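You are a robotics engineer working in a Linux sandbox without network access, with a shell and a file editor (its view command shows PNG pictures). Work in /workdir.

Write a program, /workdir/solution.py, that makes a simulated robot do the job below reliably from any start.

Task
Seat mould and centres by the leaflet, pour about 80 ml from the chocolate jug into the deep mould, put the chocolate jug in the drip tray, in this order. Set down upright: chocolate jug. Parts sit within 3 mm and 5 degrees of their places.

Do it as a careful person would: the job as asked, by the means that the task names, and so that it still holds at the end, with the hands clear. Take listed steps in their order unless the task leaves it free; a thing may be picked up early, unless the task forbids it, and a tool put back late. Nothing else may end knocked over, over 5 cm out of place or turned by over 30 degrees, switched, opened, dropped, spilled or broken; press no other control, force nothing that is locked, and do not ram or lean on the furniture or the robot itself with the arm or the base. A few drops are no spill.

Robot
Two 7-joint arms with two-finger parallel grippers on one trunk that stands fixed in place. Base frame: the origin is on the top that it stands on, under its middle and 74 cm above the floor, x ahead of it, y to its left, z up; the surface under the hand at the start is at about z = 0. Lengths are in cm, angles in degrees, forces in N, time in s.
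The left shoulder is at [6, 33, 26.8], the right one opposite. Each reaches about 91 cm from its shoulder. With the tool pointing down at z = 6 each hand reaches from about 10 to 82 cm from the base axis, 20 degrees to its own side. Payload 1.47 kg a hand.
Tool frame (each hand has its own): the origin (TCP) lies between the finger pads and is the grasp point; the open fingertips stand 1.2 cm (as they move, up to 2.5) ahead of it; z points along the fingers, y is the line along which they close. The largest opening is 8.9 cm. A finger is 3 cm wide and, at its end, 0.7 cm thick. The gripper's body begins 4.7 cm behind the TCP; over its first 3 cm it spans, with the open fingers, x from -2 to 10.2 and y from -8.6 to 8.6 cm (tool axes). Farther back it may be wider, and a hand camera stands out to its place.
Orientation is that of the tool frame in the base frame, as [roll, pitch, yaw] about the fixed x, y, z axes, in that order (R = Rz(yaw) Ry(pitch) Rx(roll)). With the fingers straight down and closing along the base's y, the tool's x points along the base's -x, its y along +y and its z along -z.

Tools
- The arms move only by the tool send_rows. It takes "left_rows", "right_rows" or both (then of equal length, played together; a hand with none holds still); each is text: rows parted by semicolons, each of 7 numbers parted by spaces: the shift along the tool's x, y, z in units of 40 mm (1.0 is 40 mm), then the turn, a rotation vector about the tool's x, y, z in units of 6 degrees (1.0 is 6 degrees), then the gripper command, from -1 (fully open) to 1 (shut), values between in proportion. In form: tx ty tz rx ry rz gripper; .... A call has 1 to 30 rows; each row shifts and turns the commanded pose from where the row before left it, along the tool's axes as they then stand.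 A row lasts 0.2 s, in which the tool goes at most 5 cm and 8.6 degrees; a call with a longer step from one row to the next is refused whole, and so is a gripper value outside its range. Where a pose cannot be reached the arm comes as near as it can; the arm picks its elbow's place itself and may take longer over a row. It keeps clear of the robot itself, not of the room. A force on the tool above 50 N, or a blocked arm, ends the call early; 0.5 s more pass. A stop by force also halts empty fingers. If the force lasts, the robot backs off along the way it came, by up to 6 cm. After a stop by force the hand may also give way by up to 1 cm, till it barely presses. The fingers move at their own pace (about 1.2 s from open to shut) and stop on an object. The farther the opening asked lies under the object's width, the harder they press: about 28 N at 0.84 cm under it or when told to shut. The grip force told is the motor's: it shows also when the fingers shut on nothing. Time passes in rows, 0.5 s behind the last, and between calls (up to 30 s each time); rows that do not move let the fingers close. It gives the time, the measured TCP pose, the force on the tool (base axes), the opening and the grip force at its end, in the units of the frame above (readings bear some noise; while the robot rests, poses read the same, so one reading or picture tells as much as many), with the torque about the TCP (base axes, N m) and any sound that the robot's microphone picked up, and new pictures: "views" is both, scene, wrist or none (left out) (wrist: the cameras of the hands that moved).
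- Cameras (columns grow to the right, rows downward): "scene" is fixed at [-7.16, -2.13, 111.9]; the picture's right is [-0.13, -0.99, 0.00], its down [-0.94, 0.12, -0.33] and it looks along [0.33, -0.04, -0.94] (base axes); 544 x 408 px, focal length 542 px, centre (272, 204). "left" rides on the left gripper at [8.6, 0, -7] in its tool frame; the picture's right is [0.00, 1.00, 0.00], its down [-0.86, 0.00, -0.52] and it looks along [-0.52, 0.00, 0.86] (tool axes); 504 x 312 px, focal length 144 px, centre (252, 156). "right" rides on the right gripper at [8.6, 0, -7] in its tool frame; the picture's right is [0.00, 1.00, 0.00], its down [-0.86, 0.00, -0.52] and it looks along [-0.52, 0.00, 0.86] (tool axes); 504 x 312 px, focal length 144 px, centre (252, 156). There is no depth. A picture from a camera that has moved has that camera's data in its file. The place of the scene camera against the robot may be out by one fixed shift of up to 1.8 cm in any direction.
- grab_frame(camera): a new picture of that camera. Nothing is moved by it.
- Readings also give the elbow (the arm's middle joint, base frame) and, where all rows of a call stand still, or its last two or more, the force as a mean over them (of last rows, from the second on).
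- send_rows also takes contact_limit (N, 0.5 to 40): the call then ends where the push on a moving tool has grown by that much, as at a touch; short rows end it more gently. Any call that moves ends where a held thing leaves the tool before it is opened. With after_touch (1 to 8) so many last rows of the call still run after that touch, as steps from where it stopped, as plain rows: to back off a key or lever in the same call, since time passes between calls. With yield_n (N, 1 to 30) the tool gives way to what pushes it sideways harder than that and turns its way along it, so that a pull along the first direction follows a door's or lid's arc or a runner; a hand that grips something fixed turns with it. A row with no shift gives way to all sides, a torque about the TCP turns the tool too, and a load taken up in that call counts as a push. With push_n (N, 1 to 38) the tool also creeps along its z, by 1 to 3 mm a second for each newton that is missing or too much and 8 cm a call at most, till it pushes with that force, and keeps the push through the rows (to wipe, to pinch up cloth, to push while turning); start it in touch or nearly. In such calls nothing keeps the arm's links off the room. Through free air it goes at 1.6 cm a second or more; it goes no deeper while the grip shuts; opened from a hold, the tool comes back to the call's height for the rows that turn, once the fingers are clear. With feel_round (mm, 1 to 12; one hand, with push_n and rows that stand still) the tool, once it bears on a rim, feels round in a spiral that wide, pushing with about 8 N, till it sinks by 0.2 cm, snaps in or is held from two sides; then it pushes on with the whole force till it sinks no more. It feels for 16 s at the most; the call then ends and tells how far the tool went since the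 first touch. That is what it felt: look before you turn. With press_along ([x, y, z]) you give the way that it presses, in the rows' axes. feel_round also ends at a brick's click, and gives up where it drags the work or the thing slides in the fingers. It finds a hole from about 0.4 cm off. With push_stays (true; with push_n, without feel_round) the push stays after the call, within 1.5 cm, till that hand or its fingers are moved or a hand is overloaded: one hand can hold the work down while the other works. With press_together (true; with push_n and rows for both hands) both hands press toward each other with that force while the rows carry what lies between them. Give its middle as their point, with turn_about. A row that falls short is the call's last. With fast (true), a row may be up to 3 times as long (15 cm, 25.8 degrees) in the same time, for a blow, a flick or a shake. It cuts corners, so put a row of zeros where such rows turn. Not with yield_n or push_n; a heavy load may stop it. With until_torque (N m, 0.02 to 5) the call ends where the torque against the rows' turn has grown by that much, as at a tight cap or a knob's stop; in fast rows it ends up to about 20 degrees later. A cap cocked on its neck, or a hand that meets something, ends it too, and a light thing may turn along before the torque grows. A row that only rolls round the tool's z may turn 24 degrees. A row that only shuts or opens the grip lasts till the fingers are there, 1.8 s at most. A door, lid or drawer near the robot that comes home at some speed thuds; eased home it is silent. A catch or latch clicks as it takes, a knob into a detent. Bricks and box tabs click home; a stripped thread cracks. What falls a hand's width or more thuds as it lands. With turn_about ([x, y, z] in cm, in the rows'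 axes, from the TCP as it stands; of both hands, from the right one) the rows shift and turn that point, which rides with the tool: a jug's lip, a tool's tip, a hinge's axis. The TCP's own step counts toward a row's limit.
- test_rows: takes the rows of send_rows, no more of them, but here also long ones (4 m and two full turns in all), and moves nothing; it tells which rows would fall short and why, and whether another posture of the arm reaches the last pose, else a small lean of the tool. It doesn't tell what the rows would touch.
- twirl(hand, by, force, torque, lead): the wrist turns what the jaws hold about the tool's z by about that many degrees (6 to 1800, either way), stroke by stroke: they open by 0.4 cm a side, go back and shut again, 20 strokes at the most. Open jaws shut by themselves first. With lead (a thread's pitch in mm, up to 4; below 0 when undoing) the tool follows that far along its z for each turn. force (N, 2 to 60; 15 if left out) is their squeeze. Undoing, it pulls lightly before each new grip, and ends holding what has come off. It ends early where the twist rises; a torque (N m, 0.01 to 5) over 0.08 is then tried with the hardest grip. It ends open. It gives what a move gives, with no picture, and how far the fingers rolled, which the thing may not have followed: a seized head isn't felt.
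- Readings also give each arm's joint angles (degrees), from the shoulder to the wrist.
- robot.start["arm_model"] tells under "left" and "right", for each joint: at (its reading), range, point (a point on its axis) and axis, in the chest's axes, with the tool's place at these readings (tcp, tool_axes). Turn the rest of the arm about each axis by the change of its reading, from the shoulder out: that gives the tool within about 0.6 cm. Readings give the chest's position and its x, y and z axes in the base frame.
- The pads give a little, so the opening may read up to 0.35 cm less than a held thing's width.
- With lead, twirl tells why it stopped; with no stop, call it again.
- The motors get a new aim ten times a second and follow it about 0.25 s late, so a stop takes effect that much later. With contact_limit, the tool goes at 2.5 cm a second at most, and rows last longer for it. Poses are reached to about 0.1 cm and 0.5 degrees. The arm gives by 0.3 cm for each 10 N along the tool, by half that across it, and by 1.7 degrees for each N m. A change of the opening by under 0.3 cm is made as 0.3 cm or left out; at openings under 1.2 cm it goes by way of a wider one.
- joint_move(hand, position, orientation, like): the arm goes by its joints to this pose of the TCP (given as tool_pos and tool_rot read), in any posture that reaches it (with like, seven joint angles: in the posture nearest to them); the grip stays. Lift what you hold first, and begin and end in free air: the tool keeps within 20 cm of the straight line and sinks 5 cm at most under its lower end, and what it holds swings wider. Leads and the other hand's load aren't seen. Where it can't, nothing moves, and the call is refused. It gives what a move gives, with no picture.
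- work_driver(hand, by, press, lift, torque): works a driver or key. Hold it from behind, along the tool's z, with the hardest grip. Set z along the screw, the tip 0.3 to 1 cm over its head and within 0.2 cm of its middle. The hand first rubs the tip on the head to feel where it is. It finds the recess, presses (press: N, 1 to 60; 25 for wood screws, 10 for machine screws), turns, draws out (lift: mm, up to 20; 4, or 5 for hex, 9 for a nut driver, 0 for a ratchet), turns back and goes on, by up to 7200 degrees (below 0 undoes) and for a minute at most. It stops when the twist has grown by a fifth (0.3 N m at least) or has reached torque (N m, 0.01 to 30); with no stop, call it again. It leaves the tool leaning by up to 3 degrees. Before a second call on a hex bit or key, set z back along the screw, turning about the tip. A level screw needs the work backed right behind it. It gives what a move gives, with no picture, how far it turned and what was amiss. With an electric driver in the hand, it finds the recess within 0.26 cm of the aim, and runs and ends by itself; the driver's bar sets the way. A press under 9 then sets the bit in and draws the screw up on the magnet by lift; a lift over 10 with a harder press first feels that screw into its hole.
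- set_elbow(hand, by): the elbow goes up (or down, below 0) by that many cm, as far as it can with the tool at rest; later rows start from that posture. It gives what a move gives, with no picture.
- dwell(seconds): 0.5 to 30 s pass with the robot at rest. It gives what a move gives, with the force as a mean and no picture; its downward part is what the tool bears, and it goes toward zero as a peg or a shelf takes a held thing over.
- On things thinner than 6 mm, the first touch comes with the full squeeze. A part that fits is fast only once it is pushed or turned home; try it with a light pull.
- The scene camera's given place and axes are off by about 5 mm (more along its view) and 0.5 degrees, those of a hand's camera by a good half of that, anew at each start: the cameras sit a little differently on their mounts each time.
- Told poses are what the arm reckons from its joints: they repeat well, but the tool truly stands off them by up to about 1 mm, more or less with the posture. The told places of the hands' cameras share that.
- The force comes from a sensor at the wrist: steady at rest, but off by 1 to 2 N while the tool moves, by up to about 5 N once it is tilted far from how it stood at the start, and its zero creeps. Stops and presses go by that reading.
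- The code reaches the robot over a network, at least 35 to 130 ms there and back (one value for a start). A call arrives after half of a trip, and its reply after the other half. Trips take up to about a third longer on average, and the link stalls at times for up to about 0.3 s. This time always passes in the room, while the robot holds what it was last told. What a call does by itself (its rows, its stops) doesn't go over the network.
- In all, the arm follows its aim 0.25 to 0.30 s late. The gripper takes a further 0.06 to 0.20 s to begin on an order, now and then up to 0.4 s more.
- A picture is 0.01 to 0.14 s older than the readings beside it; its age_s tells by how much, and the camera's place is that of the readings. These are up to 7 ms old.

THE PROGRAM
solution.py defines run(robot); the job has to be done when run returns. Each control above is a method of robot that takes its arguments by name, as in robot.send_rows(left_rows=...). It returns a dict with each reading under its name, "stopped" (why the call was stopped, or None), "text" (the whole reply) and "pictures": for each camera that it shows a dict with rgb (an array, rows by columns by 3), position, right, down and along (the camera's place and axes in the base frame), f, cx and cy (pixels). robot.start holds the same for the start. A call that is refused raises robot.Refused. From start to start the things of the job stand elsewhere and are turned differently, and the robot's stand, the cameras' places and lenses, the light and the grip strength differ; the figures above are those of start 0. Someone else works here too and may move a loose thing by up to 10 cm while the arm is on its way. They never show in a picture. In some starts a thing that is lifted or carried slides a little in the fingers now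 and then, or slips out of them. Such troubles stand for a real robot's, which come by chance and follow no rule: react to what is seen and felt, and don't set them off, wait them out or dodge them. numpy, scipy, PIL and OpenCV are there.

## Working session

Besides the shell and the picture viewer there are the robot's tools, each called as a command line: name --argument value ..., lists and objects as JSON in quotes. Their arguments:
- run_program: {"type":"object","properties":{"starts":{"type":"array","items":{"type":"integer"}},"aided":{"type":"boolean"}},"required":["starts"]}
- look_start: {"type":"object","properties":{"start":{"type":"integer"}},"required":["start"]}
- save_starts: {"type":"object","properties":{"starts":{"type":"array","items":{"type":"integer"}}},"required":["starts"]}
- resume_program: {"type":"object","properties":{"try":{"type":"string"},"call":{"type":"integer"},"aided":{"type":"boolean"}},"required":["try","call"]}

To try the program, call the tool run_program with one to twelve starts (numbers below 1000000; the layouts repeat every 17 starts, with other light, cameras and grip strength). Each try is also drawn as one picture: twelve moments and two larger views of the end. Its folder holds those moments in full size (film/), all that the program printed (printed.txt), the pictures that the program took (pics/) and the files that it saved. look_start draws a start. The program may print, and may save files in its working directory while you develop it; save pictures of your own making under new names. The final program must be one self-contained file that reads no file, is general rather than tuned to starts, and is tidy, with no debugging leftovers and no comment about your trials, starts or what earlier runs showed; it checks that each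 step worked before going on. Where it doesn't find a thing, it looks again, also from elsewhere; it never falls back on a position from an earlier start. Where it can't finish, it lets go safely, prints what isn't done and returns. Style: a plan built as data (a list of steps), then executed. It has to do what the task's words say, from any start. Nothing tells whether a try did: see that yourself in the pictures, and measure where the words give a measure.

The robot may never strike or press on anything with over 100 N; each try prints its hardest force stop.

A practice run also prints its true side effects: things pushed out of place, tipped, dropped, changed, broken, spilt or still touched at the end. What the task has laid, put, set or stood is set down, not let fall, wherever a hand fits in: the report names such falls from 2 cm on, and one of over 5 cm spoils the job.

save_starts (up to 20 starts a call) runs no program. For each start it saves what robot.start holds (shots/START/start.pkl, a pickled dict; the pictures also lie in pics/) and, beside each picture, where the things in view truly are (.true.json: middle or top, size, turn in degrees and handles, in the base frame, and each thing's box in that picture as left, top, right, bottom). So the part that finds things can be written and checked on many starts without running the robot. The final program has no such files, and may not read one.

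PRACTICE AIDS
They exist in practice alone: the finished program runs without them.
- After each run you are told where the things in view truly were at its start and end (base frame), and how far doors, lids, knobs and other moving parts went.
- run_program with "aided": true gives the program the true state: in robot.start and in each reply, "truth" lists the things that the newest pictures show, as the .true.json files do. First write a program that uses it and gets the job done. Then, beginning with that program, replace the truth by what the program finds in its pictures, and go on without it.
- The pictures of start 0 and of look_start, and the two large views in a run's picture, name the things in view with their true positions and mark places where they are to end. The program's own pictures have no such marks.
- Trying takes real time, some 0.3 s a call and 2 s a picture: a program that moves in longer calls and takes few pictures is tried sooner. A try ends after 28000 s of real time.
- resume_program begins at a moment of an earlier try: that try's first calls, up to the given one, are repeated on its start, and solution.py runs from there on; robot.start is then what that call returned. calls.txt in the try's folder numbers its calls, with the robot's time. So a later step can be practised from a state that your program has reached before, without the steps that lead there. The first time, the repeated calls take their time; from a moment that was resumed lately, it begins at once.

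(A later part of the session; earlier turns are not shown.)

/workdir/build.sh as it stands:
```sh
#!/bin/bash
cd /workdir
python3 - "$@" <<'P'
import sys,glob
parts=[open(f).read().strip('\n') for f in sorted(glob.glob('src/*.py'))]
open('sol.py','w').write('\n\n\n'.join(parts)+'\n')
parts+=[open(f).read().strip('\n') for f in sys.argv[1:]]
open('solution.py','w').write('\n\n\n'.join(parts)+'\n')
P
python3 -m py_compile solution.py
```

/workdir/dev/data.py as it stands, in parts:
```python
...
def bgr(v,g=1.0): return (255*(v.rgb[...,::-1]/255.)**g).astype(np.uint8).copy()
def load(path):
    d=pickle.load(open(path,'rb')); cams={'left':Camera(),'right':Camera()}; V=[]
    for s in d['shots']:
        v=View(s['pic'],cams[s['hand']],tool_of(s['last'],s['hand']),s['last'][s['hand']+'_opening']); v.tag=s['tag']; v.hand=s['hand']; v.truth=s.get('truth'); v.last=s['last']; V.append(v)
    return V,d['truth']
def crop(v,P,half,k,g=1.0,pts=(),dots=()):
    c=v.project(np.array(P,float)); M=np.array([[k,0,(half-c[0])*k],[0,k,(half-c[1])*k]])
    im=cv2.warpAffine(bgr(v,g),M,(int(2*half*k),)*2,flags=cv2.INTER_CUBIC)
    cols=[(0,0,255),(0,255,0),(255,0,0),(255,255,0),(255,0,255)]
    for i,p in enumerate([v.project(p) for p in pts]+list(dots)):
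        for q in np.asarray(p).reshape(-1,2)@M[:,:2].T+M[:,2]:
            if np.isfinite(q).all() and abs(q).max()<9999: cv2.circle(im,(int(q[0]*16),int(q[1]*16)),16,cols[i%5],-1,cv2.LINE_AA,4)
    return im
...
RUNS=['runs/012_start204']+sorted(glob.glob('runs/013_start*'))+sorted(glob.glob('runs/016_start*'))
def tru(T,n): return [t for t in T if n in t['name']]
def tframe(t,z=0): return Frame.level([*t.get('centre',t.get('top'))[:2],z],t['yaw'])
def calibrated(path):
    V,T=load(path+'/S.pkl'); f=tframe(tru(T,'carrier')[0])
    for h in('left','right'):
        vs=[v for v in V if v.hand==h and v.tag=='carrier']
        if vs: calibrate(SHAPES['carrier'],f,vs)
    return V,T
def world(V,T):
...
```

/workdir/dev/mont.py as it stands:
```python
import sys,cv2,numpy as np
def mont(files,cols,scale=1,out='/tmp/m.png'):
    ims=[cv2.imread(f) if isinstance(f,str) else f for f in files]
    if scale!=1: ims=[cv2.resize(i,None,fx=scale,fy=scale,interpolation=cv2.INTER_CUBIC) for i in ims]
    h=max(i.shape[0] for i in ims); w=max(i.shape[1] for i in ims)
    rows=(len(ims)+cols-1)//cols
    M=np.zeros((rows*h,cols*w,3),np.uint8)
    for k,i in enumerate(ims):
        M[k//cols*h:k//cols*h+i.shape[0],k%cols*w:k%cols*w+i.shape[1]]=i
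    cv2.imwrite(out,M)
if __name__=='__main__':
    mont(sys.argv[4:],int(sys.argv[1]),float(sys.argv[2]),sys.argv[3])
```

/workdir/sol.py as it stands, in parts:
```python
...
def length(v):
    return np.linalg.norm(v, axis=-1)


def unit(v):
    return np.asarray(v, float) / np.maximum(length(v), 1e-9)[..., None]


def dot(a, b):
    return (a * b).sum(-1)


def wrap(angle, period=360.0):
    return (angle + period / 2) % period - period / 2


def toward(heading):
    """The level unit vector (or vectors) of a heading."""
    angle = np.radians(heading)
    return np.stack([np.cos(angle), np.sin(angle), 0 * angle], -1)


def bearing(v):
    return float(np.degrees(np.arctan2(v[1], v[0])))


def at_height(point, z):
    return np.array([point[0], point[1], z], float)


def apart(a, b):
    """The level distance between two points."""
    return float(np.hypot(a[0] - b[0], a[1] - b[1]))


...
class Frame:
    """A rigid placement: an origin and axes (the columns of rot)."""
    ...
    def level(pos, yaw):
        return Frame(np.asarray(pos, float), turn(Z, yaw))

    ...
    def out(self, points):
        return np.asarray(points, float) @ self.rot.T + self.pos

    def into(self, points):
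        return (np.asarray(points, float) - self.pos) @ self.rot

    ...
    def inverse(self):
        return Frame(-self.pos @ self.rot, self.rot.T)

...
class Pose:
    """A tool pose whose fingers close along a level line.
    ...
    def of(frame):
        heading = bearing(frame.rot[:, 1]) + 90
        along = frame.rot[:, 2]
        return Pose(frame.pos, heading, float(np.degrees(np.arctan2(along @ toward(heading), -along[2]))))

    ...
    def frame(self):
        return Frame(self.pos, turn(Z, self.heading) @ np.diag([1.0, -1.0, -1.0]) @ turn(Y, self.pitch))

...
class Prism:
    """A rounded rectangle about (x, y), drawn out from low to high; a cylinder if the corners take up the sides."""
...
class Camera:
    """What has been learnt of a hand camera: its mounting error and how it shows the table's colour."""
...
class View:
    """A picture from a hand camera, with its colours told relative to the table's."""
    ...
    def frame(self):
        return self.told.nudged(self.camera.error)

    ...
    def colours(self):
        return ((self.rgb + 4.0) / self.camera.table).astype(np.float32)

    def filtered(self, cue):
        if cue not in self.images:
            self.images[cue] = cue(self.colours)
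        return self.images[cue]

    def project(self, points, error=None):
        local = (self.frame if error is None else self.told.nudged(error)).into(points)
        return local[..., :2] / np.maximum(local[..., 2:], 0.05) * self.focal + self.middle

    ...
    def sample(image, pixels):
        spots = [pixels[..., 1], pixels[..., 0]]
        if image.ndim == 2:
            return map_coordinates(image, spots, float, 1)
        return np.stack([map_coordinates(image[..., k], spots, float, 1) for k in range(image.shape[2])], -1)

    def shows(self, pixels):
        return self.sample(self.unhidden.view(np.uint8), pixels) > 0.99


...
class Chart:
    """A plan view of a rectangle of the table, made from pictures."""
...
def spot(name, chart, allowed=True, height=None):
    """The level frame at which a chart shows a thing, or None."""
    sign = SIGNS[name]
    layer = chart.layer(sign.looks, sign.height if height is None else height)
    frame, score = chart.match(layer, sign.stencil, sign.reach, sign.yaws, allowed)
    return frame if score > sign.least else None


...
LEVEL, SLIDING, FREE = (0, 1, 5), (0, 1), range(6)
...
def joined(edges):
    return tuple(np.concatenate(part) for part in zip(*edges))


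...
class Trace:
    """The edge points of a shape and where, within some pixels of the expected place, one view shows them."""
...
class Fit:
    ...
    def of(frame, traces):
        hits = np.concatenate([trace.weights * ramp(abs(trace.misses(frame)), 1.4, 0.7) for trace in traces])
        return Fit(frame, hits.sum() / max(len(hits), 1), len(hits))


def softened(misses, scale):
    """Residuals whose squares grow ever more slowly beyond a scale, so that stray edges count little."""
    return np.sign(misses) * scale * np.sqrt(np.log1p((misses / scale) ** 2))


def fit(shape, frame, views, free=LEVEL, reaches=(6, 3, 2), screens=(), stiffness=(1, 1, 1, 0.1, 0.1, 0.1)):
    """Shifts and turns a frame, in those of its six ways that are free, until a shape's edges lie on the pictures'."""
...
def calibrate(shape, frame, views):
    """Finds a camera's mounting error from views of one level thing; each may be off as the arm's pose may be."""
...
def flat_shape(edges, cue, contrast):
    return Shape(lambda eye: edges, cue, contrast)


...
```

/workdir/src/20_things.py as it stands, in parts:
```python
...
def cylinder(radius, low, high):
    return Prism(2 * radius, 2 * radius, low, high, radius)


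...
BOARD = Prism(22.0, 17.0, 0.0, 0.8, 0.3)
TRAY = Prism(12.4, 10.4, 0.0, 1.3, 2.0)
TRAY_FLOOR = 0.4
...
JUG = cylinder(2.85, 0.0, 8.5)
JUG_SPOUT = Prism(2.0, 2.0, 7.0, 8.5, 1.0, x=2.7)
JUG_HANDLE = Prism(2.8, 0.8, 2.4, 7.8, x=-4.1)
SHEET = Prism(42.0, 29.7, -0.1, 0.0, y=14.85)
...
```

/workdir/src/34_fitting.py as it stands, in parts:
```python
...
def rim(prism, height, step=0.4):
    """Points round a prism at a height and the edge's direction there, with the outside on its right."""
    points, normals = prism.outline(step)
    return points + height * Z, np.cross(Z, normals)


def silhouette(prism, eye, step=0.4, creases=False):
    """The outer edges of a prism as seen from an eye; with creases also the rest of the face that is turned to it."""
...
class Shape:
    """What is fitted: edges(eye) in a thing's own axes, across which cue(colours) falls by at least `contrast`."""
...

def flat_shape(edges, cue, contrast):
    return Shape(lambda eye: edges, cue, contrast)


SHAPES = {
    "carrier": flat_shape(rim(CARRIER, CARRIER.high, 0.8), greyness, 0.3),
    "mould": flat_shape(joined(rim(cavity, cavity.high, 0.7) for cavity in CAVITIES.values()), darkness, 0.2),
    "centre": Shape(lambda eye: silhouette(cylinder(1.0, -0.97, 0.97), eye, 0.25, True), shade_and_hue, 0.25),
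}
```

View /tmp/m.png

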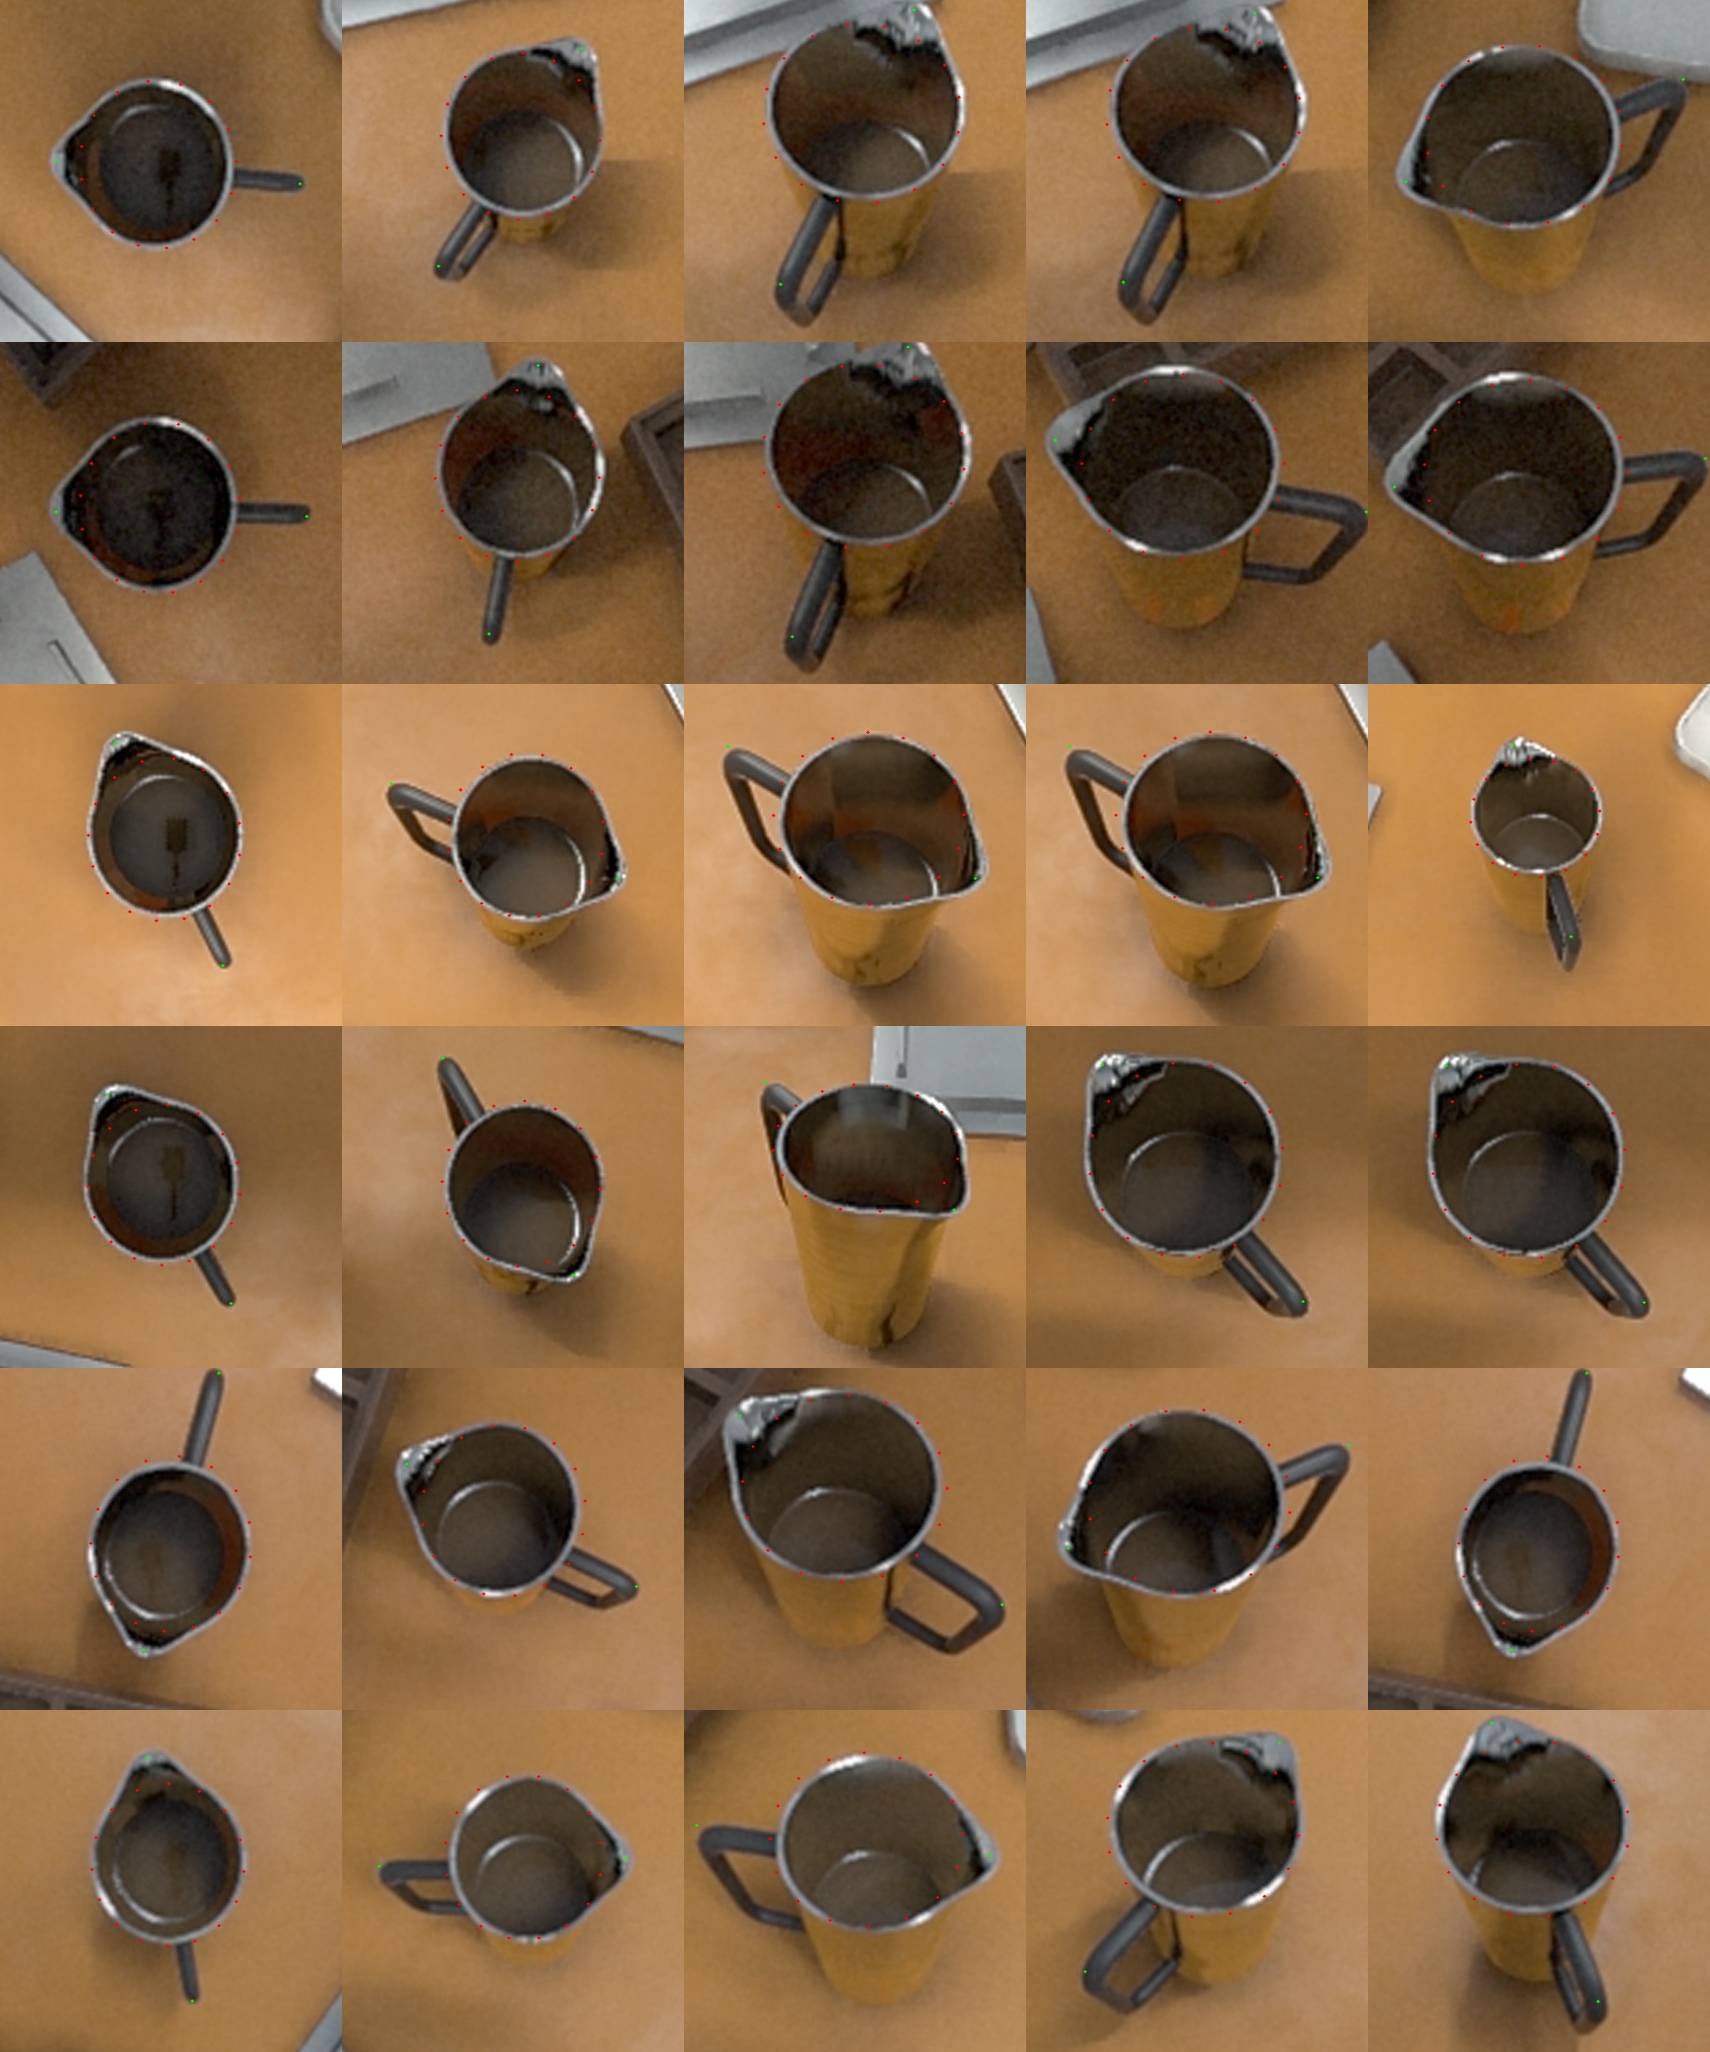

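```bash
cd /workdir && cat > /tmp/a.py <<'P'
from data import *
def blueness(c): return np.log(c[...,2]+0.2)
def jug_rim(inner=2.66,outer=2.92,tip=1.1,width=24,step=6):
    az=np.arange(-180,180,step)+step/2
    def ring(r,a): return toward(a)*(r+tip*np.exp(-(a/width)**2))[:,None]+8.5*Z
    return joined([(ring(r,az)[k],w*unit(ring(r,az+1)-ring(r,az))[k]) for r,w,k in((outer,1,abs(az)<999),(inner,-1,abs(az)>35))])
S=flat_shape(jug_rim(),blueness,0.3)
A=[];prof=[];ims=[]
for r in RUNS:
    V,T=calibrated(r); t=tru(T,'jug')[0]; f0=tframe(t); f0=Frame.level(f0.out([-1.6,0,0]),f0.yaw+180)
    vs=[v for v in V if v.tag=='jug']
    F=fit(S,f0,vs); G=fit(S,f0,vs,(0,1,2,5))
    print(r[-3:],f0.into(F.frame.pos),round(wrap(F.frame.yaw-f0.yaw),1),round(F.support,2),round(G.frame.pos[2],2))
    for v in vs:
        f=fit(S,F.frame,[v],SLIDING,(2,2)).frame
        az=np.arange(-180,180,2.); rr=np.arange(2,4.6,0.02)
        P=toward(az)[None]*rr[:,None,None]+8.5*Z
        A.append(v.sample(blueness(v.colours),v.project(f.out(P))))
        eye=f.into(v.frame.pos); az=bearing(eye)+180+np.arange(-90,90,1.5); zz=np.arange(8.5,0,-0.05)
        P=2.7*toward(az)[None]+zz[:,None,None]*Z
        im=v.sample(bgr(v,0.55),v.project(f.out(P))).astype(np.uint8)
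        k=(8.5-P[...,2:])/(eye[2]-P[...,2:]); im[length((P+k*(eye-P))[...,:2])>2.6]=255
        im[::20,:6]=(0,0,255); ims.append(im)
A=np.mean(A,0); A=(A+A[:,::-1][:,np.r_[-1,0:179]])/2
print([(a,round(2+0.02*A[:,(a+180)//2].argmax(),2)) for a in (0,4,8,12,16,20,26,30,36,40,50,60,70,90,120,150,178)])
mont(ims,15,1,'/tmp/m.png')
P
./py /tmp/a.py | sed 's/np.float64//g; s/  */ /g; s/\[ /[/g' | cut -c1-460
```

```text
204 [0.17 -0.02 0. ] 4.9 0.88 0.04
205 [0.17 -0.09 0. ] -3.2 0.79 0.1
206 [0.17 -0.05 0. ] -0.6 0.75 0.12
207 [0.12 0.04 0. ] 4.6 0.82 0.08
209 [0.2 0.01 0. ] 0.4 0.83 0.08
212 [0.2 -0.18 0. ] 1.7 0.87 0.1
214 [0.16 -0.05 0. ] 5.3 0.89 -0.0
226 [0.19 -0.02 0. ] 1.9 0.83 0.05
229 [0.19 -0.05 0. ] -5.3 0.81 -0.04
[(0, (3.66)), (4, (3.62)), (8, (3.54)), (12, (3.46)), (16, (3.32)), (20, (3.18)), (26, (3.04)), (30, (2.96)), (36, (2.9)), (40, (2.88)), (50, (2.86)), (60, (2.84)), (70, (2.84)), (90, (2.84)), (120, (2.8)), (150, (2.8)), (178, (2.8))]
```

View /tmp/m.png

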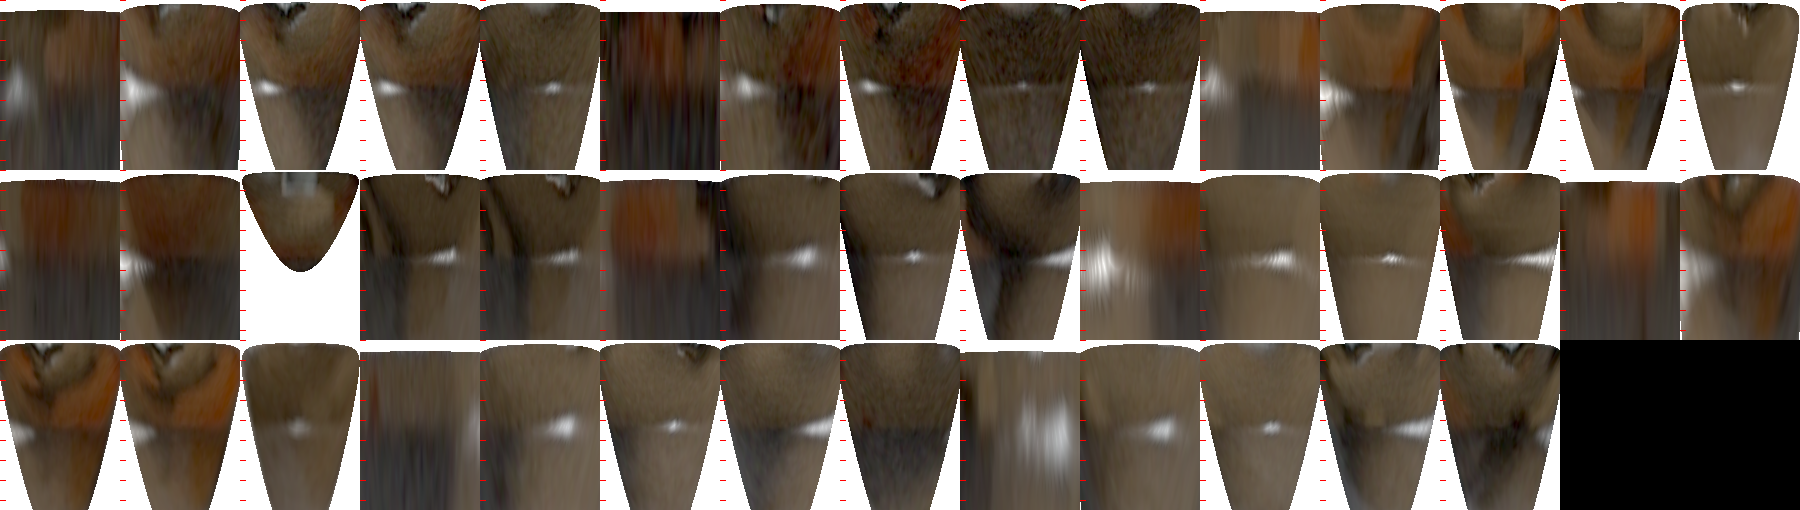

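```bash
cd /workdir && python3 - <<'P'
s=open('src/34_fitting.py').read()
s=s.replace('''def flat_shape(''','''def blueness(colours):
    return np.log(colours[..., 2] + 0.2)


def gloss(colours):
    return np.log((colours[..., 2] + 0.15) / (colours[..., 0] + 0.05))


def jug_rim():
    """Both edges of the jug's bright rim, which runs out into the spout."""
    def ring(radius, angles):
        return toward(angles) * (radius + SPOUT_LENGTH * np.exp(-(angles / 21) ** 2))[:, None] + JUG.high * Z

    around = np.arange(-178.0, 180, 4)
    return joined((ring(radius, angles), way * unit(ring(radius, angles + 1) - ring(radius, angles - 1)))
                  for radius, angles, way in ((2.96, around, 1), (JUG_BORE, around[abs(around) > 40], -1)))


def flat_shape(''')
s=s.replace('''    "centre": Shape(lambda eye: silhouette(cylinder(1.0, -0.97, 0.97), eye, 0.25, True), shade_and_hue, 0.25),
}
''','''    "jug": flat_shape(jug_rim(), blueness, 0.3),
    "board": flat_shape(rim(BOARD, BOARD.high, 0.8), greyness, 0.3),
    "tray": flat_shape(rim(TRAY, TRAY.high, 0.5), greyness, 0.3),
    "centre": Shape(lambda eye: silhouette(cylinder(1.02, -0.95, 0.95), eye, 0.25, True), shade_and_hue, 0.25),
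    "standing centre": Shape(lambda eye: silhouette(cylinder(1.02, -0.75, 1.0), eye, 0.25, True), shade_and_hue, 0.25),
}


def chocolate_level(view, jug):
    """How high the chocolate stands in the jug, and how clearly: its surface is greyer than the wall that it meets."""
    eye, heights = jug.into(view.frame.pos), np.arange(JUG_FLOOR - 0.3, JUG.high - 1.5, 0.04)
    wall = JUG_BORE * toward(bearing(eye) + np.arange(110, 251, 2)) + heights[:, None, None] * Z
    mouth = wall + (JUG.high - wall[..., 2:]) / (eye[2] - wall[..., 2:]) * (eye - wall)
    pixels = view.project(jug.out(wall))
    up = unit(view.project(jug.out(wall + 0.1 * Z)) - pixels)
    shown = (length(mouth[..., :2]) < JUG_BORE - 0.3) & view.shows(pixels)
    below, above = (view.sample(view.filtered(gloss), pixels + way * up) for way in (-1, 1))
    steps = (np.clip(below - above, -0.4, 0.4) * shown).sum(1) / np.maximum(shown.sum(1), 40)
    weights = np.maximum(steps - 0.6 * steps.max(), 1e-9) * (abs(heights - heights[steps.argmax()]) < 0.7)
    return np.average(heights, weights=weights), steps.max()
''')
open('src/34_fitting.py','w').write(s)
s=open('src/20_things.py').read()
s=s.replace('''JUG_SPOUT =''','''JUG_BORE, JUG_FLOOR, SPOUT_LENGTH = 2.7, 0.2, 0.84
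JUG_SPOUT =''')
open('src/20_things.py','w').write(s)
P
./build.sh dev/collect.py
cat > /tmp/a.py <<'P'
from data import *
S=SHAPES['jug']
for r in RUNS:
    V,T=calibrated(r); t=tru(T,'jug')[0]; f0=tframe(t); f0=Frame.level(f0.out([-1.43,0,0]),f0.yaw+180)
    vs=[v for v in V if v.tag=='jug']
    F=fit(S,f0,vs,stiffness=(1,1,1,.02,.02,.02))
    print(r[-3:],f0.into(F.frame.pos),round(wrap(F.frame.yaw-f0.yaw),1),round(F.support,2),[np.round(chocolate_level(v,fit(S,F.frame,[v],(0,1,2),(2,2)).frame),2).tolist() for v in vs])
    for n in('board','tray'):
        vs=[v for v in V if v.tag==n]; f=spot(n,Chart([v for v in V if v.tag=='survey'])); F=fit(SHAPES[n],f,vs); G=fit(SHAPES[n],F.frame,vs,(0,1,2,5)); t=tru(T,n)
        print('    ',n,round(F.support,2),(F.frame.pos-f.pos)[:2],round(G.frame.pos[2],2),round(G.support,2),t and ((F.frame.pos-tframe(t[0]).pos)[:2],round(wrap(F.frame.yaw-t[0]['yaw'],180),1)))
d=pickle.load(open(glob.glob('runs/009*/S.pkl')[0],'rb')); print([(s['tag'],s['pose']) for s in d][:3],[s['tag'] for s in d])
P
./py /tmp/a.py | sed 's/np.float64//g; s/  */ /g; s/\[ /[/g' | cut -c1-1460
```

```text
204 [0.37 -0.01 0. ] 0.2 0.93 [[4.59, 0.29], [4.33, 0.32], [4.27, 0.27], [4.31, 0.26], [4.38, 0.19]]
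 board 0.98 [-0.16 -0. ] -0.04 0.98 []
 tray 0.44 [0.01 0.09] -0.52 0.88 (array([-0.19, 0.19]), -0.2)
205 [0.38 -0.1 0. ] -0.3 0.91 [[3.65, 0.32], [4.46, 0.27], [4.31, 0.27], [4.28, 0.17], [4.33, 0.2]]
 board 0.96 [-0.19 -0.26] -0.06 0.97 []
 tray 0.43 [-0.11 0.34] -0.56 0.99 (array([-0.11, 0.24]), 0.4)
206 [0.39 -0.02 0. ] 0.9 0.9 [[4.63, 0.29], [4.13, 0.29], [4.13, 0.28], [4.16, 0.25], [4.29, 0.27]]
 board 0.93 [0.09 -0.04] 0.0 0.93 (array([-0.01, -0.04]), 0.4)
 tray 0.3 [-0.11 0.2 ] -0.48 0.87 (array([-0.01, -0. ]), -3.6)
207 [0.32 0.05 0. ] 0.5 0.9 [[4.11, 0.36], [4.25, 0.28], [4.09, 0.19], [4.46, 0.22], [4.44, 0.24]]
 board 0.95 [0.21 -0.33] -0.02 0.95 []
 tray 0.44 [0.6 -0.07] -0.58 0.95 (array([0.2 , 0.23]), 0.3)
209 [0.4 0.01 0. ] 0.7 0.98 [[3.76, 0.39], [4.54, 0.23], [4.37, 0.18], [4.35, 0.16]]
 board 0.95 [-0.01 0.01] -0.01 0.95 []
 tray 0.43 [-0.26 -0.31] -0.63 1.0 (array([-0.06, 0.09]), 2.9)
212 [0.42 -0.18 0. ] -0.6 0.98 [[4.86, 0.39], [4.4, 0.25], [4.28, 0.2], [4.24, 0.29]]Traceback (most recent call last):
  File "/tmp/a.py", line 9, in <module>
    vs=[v for v in V if v.tag==n]; f=spot(n,Chart([v for v in V if v.tag=='survey'])); F=fit(SHAPES[n],f,vs); G=fit(SHAPES[n],F.frame,vs,(0,1,2,5)); t=tru(T,n)
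                                                                                         ~~~^^^^^^^^^^^^^^^^
  File "/workdir/sol.py", line 754, in fit
    return Fit.of(frame, traces)
           ~~~~~~^^^^^^^^^^^^^^^
  File "/workdir/sol.py", line 733, in of
    hits = np.concatenate([trace.weights * ramp(abs(trace.misses(frame)), 1.4, 0.7) for trace in traces])
ValueError: need at least one array to concatenate
```

```bash
cd /workdir && cat > /tmp/a.py <<'P'
from data import *
D=[]
for r in RUNS:
    V,T=calibrated(r); vs=[v for v in V if v.tag=='tray']
    if len(vs)==2: D.append((vs,tframe(tru(T,'tray')[0])))
for L,W,c in((12.4,10.4,2),(12,10,1.5),(12,10,2),(12,10,1.0),(11.8,9.8,1.5)):
    S=flat_shape(rim(Prism(L,W,0,1,c),1.0,0.5),greyness,0.3); F=[fit(S,f,vs,(0,1,2,5)) for vs,f in D]
    print(L,W,c,np.mean([x.support for x in F]),np.mean([x.frame.pos[2]+1 for x in F]),np.mean([apart(x.frame.pos,f.pos) for x,(_,f) in zip(F,D)]))
d=pickle.load(open(glob.glob('runs/009*/S.pkl')[0],'rb')); print([(s['tag'],s['pose']) for s in d][:2],[s['tag'] for s in d])
P
./py /tmp/a.py | sed 's/np.float64//g; s/  */ /g; s/\[ /[/g' | cut -c1-1460
```

```text
12.4 10.4 2 0.9356101714979429 0.7438692392600228 0.149195508866611
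12 10 1.5 0.841137840268398 1.3232160486382005 0.10799139162682801
12 10 2 0.9974321916155096 1.3482245744758854 0.11155404730809318
12 10 1.0 0.7977617525970105 1.3344643993710876 0.10976016499838748
11.8 9.8 1.5 0.8454219879831096 1.5936329588618092 0.16107840974382742
[('view0', (array([35.98, -28.86, 23.98]), array([[0. , 1. , 0. ],
 [0.9 , -0.01, 0.43],
 [0.43, -0. , -0.9 ]]))), ('view0', (array([36.06, -28.8 , 13.1 ]), array([[-0. , 1. , 0. ],
 [0.91, 0. , 0.42],
 [0.42, 0. , -0.91]])))] ['view0', 'view0', 'view0', 'view0', 'view0', 'view0', 'open0', 'held0', 'tilt0', 'view1', 'view1', 'view1', 'view1', 'view1', 'view1', 'open1', 'held1', 'tilt1', 'view2', 'view2', 'view2', 'view2', 'view2', 'view2', 'open2', 'held2', 'tilt2', 'view3', 'view3', 'view3', 'view3', 'view3', 'view3', 'open3', 'held3', 'tilt3', 'view4', 'view4', 'view4', 'view4', 'view4', 'view4', 'open4', 'held4', 'carrier', 'carrier', 'carrier']
```

```bash
cd /workdir && sed -i 's/TRAY = Prism(12.4, 10.4, 0.0, 1.3, 2.0)/TRAY = Prism(12.0, 10.0, 0.0, 1.35, 2.0)/; s/JUG_HANDLE = Prism(2.8, 0.8, 2.4, 7.8, x=-4.1)/JUG_HANDLE = Prism(3.6, 0.8, 2.4, 7.8, x=-4.6)/' src/20_things.py && ./build.sh dev/collect.py; cat > /tmp/a.py <<'P'
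from data import *
d=pickle.load(open(glob.glob('runs/009*/S.pkl')[0],'rb')); cam=Camera(); cam.table=None
d=d[-3:]+d[:-3]
V=[]
for s in d:
    tool=Frame(*s['pose']); v=View(s['pic'],cam,tool,5.57 if s['tag'][:4] in('held','tilt') else 8.89); v.tag=s['tag']; V.append(v)
F=calibrate(SHAPES['carrier'],Frame.level([20.7,-8.2,0],tru(load(RUNS[0]+'/S.pkl')[1],'carrier')[0]['yaw']),V[:3]); print(cam.error,F.support)
S=SHAPES['jug']; ims=[]
for k in range(5):
    vs=[v for v in V if v.tag==f'view{k}']; o=[v for v in V if v.tag==f'open{k}'][0]; h=[v for v in V if v.tag==f'held{k}'][0]
    p=Pose.of(o.tool); f=Frame.level(at_height(p.pos,0),p.heading)
    F=fit(S,f,vs,reaches=(8,5,3,2),stiffness=(1,1,1,.02,.02,.02))
    print(k,round(F.support,2),[np.round(chocolate_level(v,fit(S,F.frame,[v],(0,1,2),(2,2)).frame),2).tolist() for v in vs+[o]])
    g=h.tool@(o.tool.inverse()@F.frame); G=fit(S,g,[h],(0,1,2,5)); print('   held',G.frame.pos-g.pos,round(G.support,2),np.round(chocolate_level(h,G.frame),2))
    L=chocolate_level(h,G.frame)[0]
    ims.append(crop(h,G.frame.out([0,0,6]),70,2.6,0.6,[G.frame.out(rim(cylinder(2.7,0,1),L,0.8)[0])]))
    v=vs[2]; L=chocolate_level(v,F.frame)[0]
    ims.append(crop(v,F.frame.out([0,0,6]),70,2.6,0.6,[F.frame.out(rim(cylinder(2.7,0,1),L,0.8)[0])]))
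mont(ims[::2]+ims[1::2],5,1,'/tmp/m.png')
P
./py /tmp/a.py | sed 's/np.float64//g; s/  */ /g; s/\[ /[/g' | cut -c1-1460
```

```text
[0.26 -0. -0.41 -0.23 -0.03 -0.01] 0.9472332102860079
0 0.91 [[4.33, 0.2], [3.41, 0.25], [3.9, 0.23], [4.46, 0.24], [4.16, 0.26], [4.49, 0.23], [4.21, 0.23]]
 held [-0.04 -0.15 0.07] 0.76 [4.16 0.25]
1 0.9 [[0.56, 0.25], [1.51, 0.31], [2.26, 0.25], [3.09, 0.26], [2.68, 0.26], [3.08, 0.24], [2.76, 0.26]]
 held [0. -0.13 0.06] 0.76 [2.7 0.26]
2 0.92 [[0.23, 0.27], [0.56, 0.29], [1.32, 0.27], [2.17, 0.26], [1.65, 0.26], [2.18, 0.25], [1.82, 0.26]]
 held [0.09 -0.08 0.08] 0.83 [1.78 0.25]
3 0.9 [[0.23, 0.26], [0.22, 0.29], [0.42, 0.27], [1.46, 0.27], [0.86, 0.26], [1.4, 0.28], [1.07, 0.27]]
 held [-0.04 -0.13 0.06] 0.79 [0.91 0.3 ]
4 0.83 [[5.43, 0.17], [1.48, 0.02], [0.45, 0.04], [0.3, 0.04], [6.55, 0.14], [0.34, 0.04], [0.4, 0.09]]
 held [-0.12 -0.06 0.04] 0.81 [6.83 0.11]
```

View /tmp/m.png

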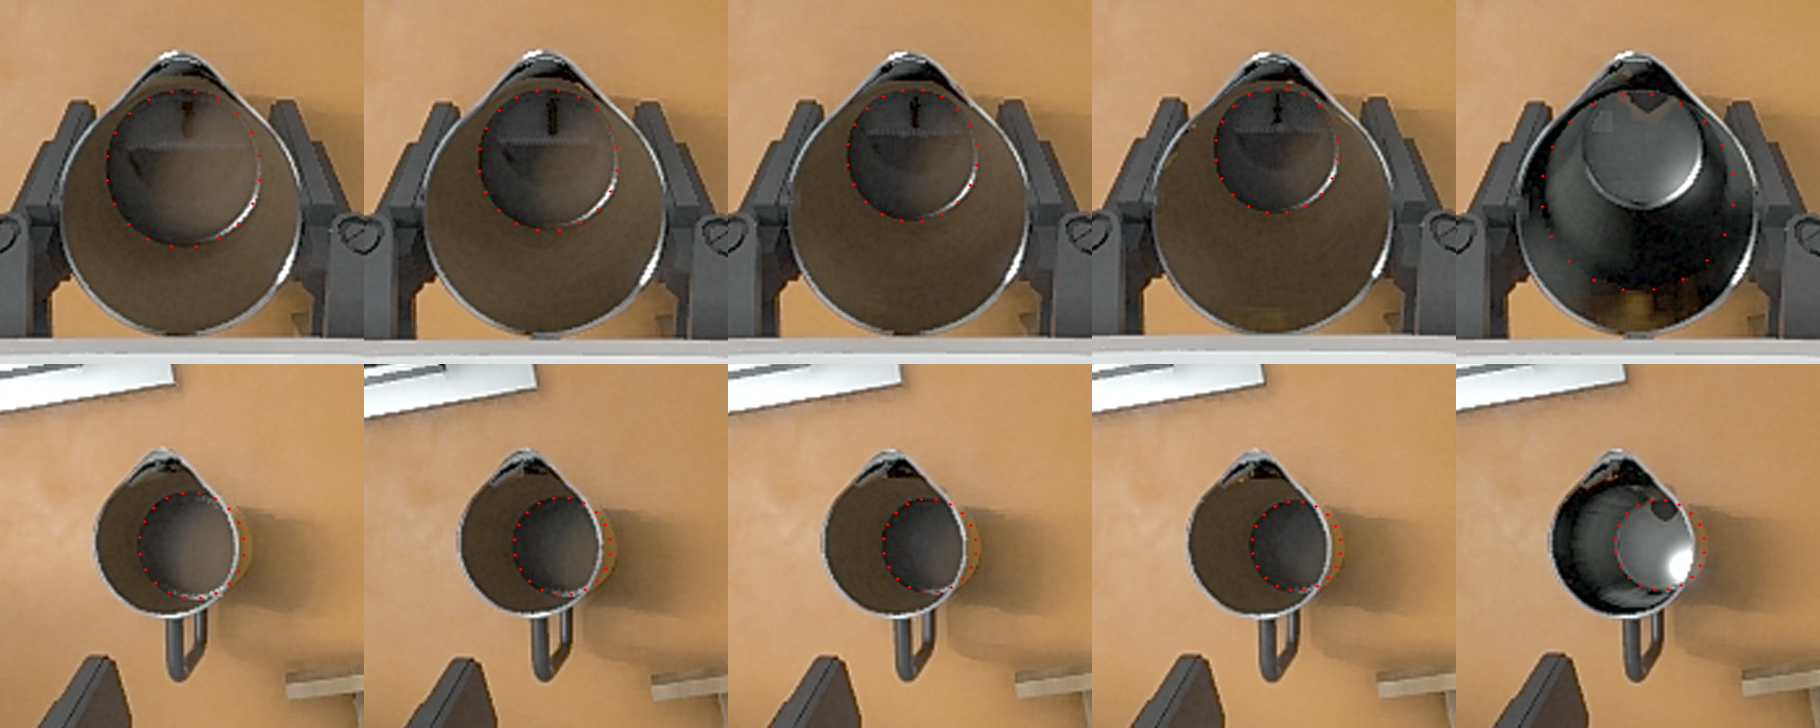

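```bash
cd /workdir && cat > /tmp/a.py <<'P'
from data import *
d=pickle.load(open(glob.glob('runs/009*/S.pkl')[0],'rb')); cam=Camera(); cam.table=None
d=d[-3:]+d[:-3]
V=[]
for s in d:
    tool=Frame(*s['pose']); v=View(s['pic'],cam,tool,5.57 if s['tag'][:4] in('held','tilt') else 8.89); v.tag=s['tag']; V.append(v)
F=calibrate(SHAPES['carrier'],Frame.level([20.7,-8.2,0],tru(load(RUNS[0]+'/S.pkl')[1],'carrier')[0]['yaw']),V[:3])
S=SHAPES['jug']
def disc(vs,fs,h,cue=gloss,ct=0.15):
    r=2.65
    for it in range(4):
        rows=[]
        for v,f in zip(vs,fs):
            tr=Trace(v,flat_shape(rim(cylinder(r,0,1),h,0.2),cue,ct),f,2.5)
            eye=f.into(v.frame.pos); m=tr.points+(8.5-h)/(eye[2]-h)*(eye-tr.points); ok=length(m[:,:2])<2.45
            rows.append((v,f,tr,ok))
        def res(x):
            return np.concatenate([(tr.weights*softened(dot(v.project(f.out(tr.points*[x[0]/r,x[0]/r,0]+x[1]*Z))-tr.found,tr.normals),0.5))[ok] for v,f,tr,ok in rows])
        o=least_squares(res,[r,h]); r,h=o.x
    return round(r,3),round(h,2),round(np.std(o.fun),2)
for k,h in enumerate((4.3,2.8,1.8,1.0,0.3)):
    vs=[v for v in V if v.tag in(f'view{k}',f'open{k}')]; o=vs[-1]
    p=Pose.of(o.tool); f=Frame.level(at_height(p.pos,0),p.heading)
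    F=fit(S,f,vs,(0,1,2,5),reaches=(8,5,3,2),stiffness=(1,1,1,.02,.02,.02))
    print(k,F.frame.pos[2].round(2),disc(vs,[fit(S,F.frame,[v],(0,1),(2,2)).frame for v in vs],h,*((gloss,) if k<4 else (blueness,0.2))))
for r in RUNS:
    V,T=calibrated(r); t=tru(T,'jug')[0]; f0=tframe(t); f0=Frame.level(f0.out([-1.8,0,0]),f0.yaw+180)
    vs=[v for v in V if v.tag=='jug']
    F=fit(S,f0,vs,stiffness=(1,1,1,.02,.02,.02)); print(r[-3:],disc(vs,[fit(S,F.frame,[v],(0,1),(2,2)).frame for v in vs],4.3))
P
./py /tmp/a.py | sed 's/np.float64//g; s/  */ /g; s/\[ /[/g' | cut -c1-1460
```

```text
0 0.14 ((2.766), (3.83), (0.53))
1 0.16 ((2.56), (2.86), (0.48))
2 0.14 ((2.584), (1.85), (0.49))
3 0.17 ((2.549), (1.22), (0.49))
4 0.17 ((2.742), (0.3), (0.48))
204 ((2.75), (4.16), (0.46))
205 ((2.703), (4.29), (0.46))
206 ((2.745), (4.09), (0.43))
207 ((2.773), (4.03), (0.37))
209 ((2.766), (4.2), (0.47))
212 ((2.747), (4.14), (0.35))
214 ((2.783), (4.07), (0.49))
226 ((2.71), (4.25), (0.48))
229 ((2.697), (4.29), (0.51))
```

```bash
cd /workdir && sed -i 's/JUG_BORE, JUG_FLOOR, SPOUT_LENGTH = 2.7, 0.2, 0.84/JUG_BORE, JUG_FLOOR, SPOUT_LENGTH = 2.75, 0.1, 0.84/' src/20_things.py && sed -i 's/(JUG_BORE, around\[abs(around) > 40\], -1)/(2.7, around[abs(around) > 40], -1)/' src/34_fitting.py && ./build.sh dev/collect.py; cat > /tmp/a.py <<'P'
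from data import *
ims=[]
for r in RUNS:
    V,T=calibrated(r); table,W,fx=world(V,T); v=[v for v in V if v.tag=='leaflet'][0]; f=W['leaflet'].frame
    P=np.stack(np.meshgrid(np.arange(-23,23,.075),np.arange(31,-1,-.075),[0]),-1)[:,:,0]
    ims.append(v.sample(bgr(v,0.8),v.project(f.out(P))).astype(np.uint8))
mont(ims,3,1,'/tmp/m.png')
P
./py /tmp/a.py | sed 's/np.float64//g; s/  */ /g; s/\[ /[/g' | cut -c1-1460
```

```text
(no output)
```

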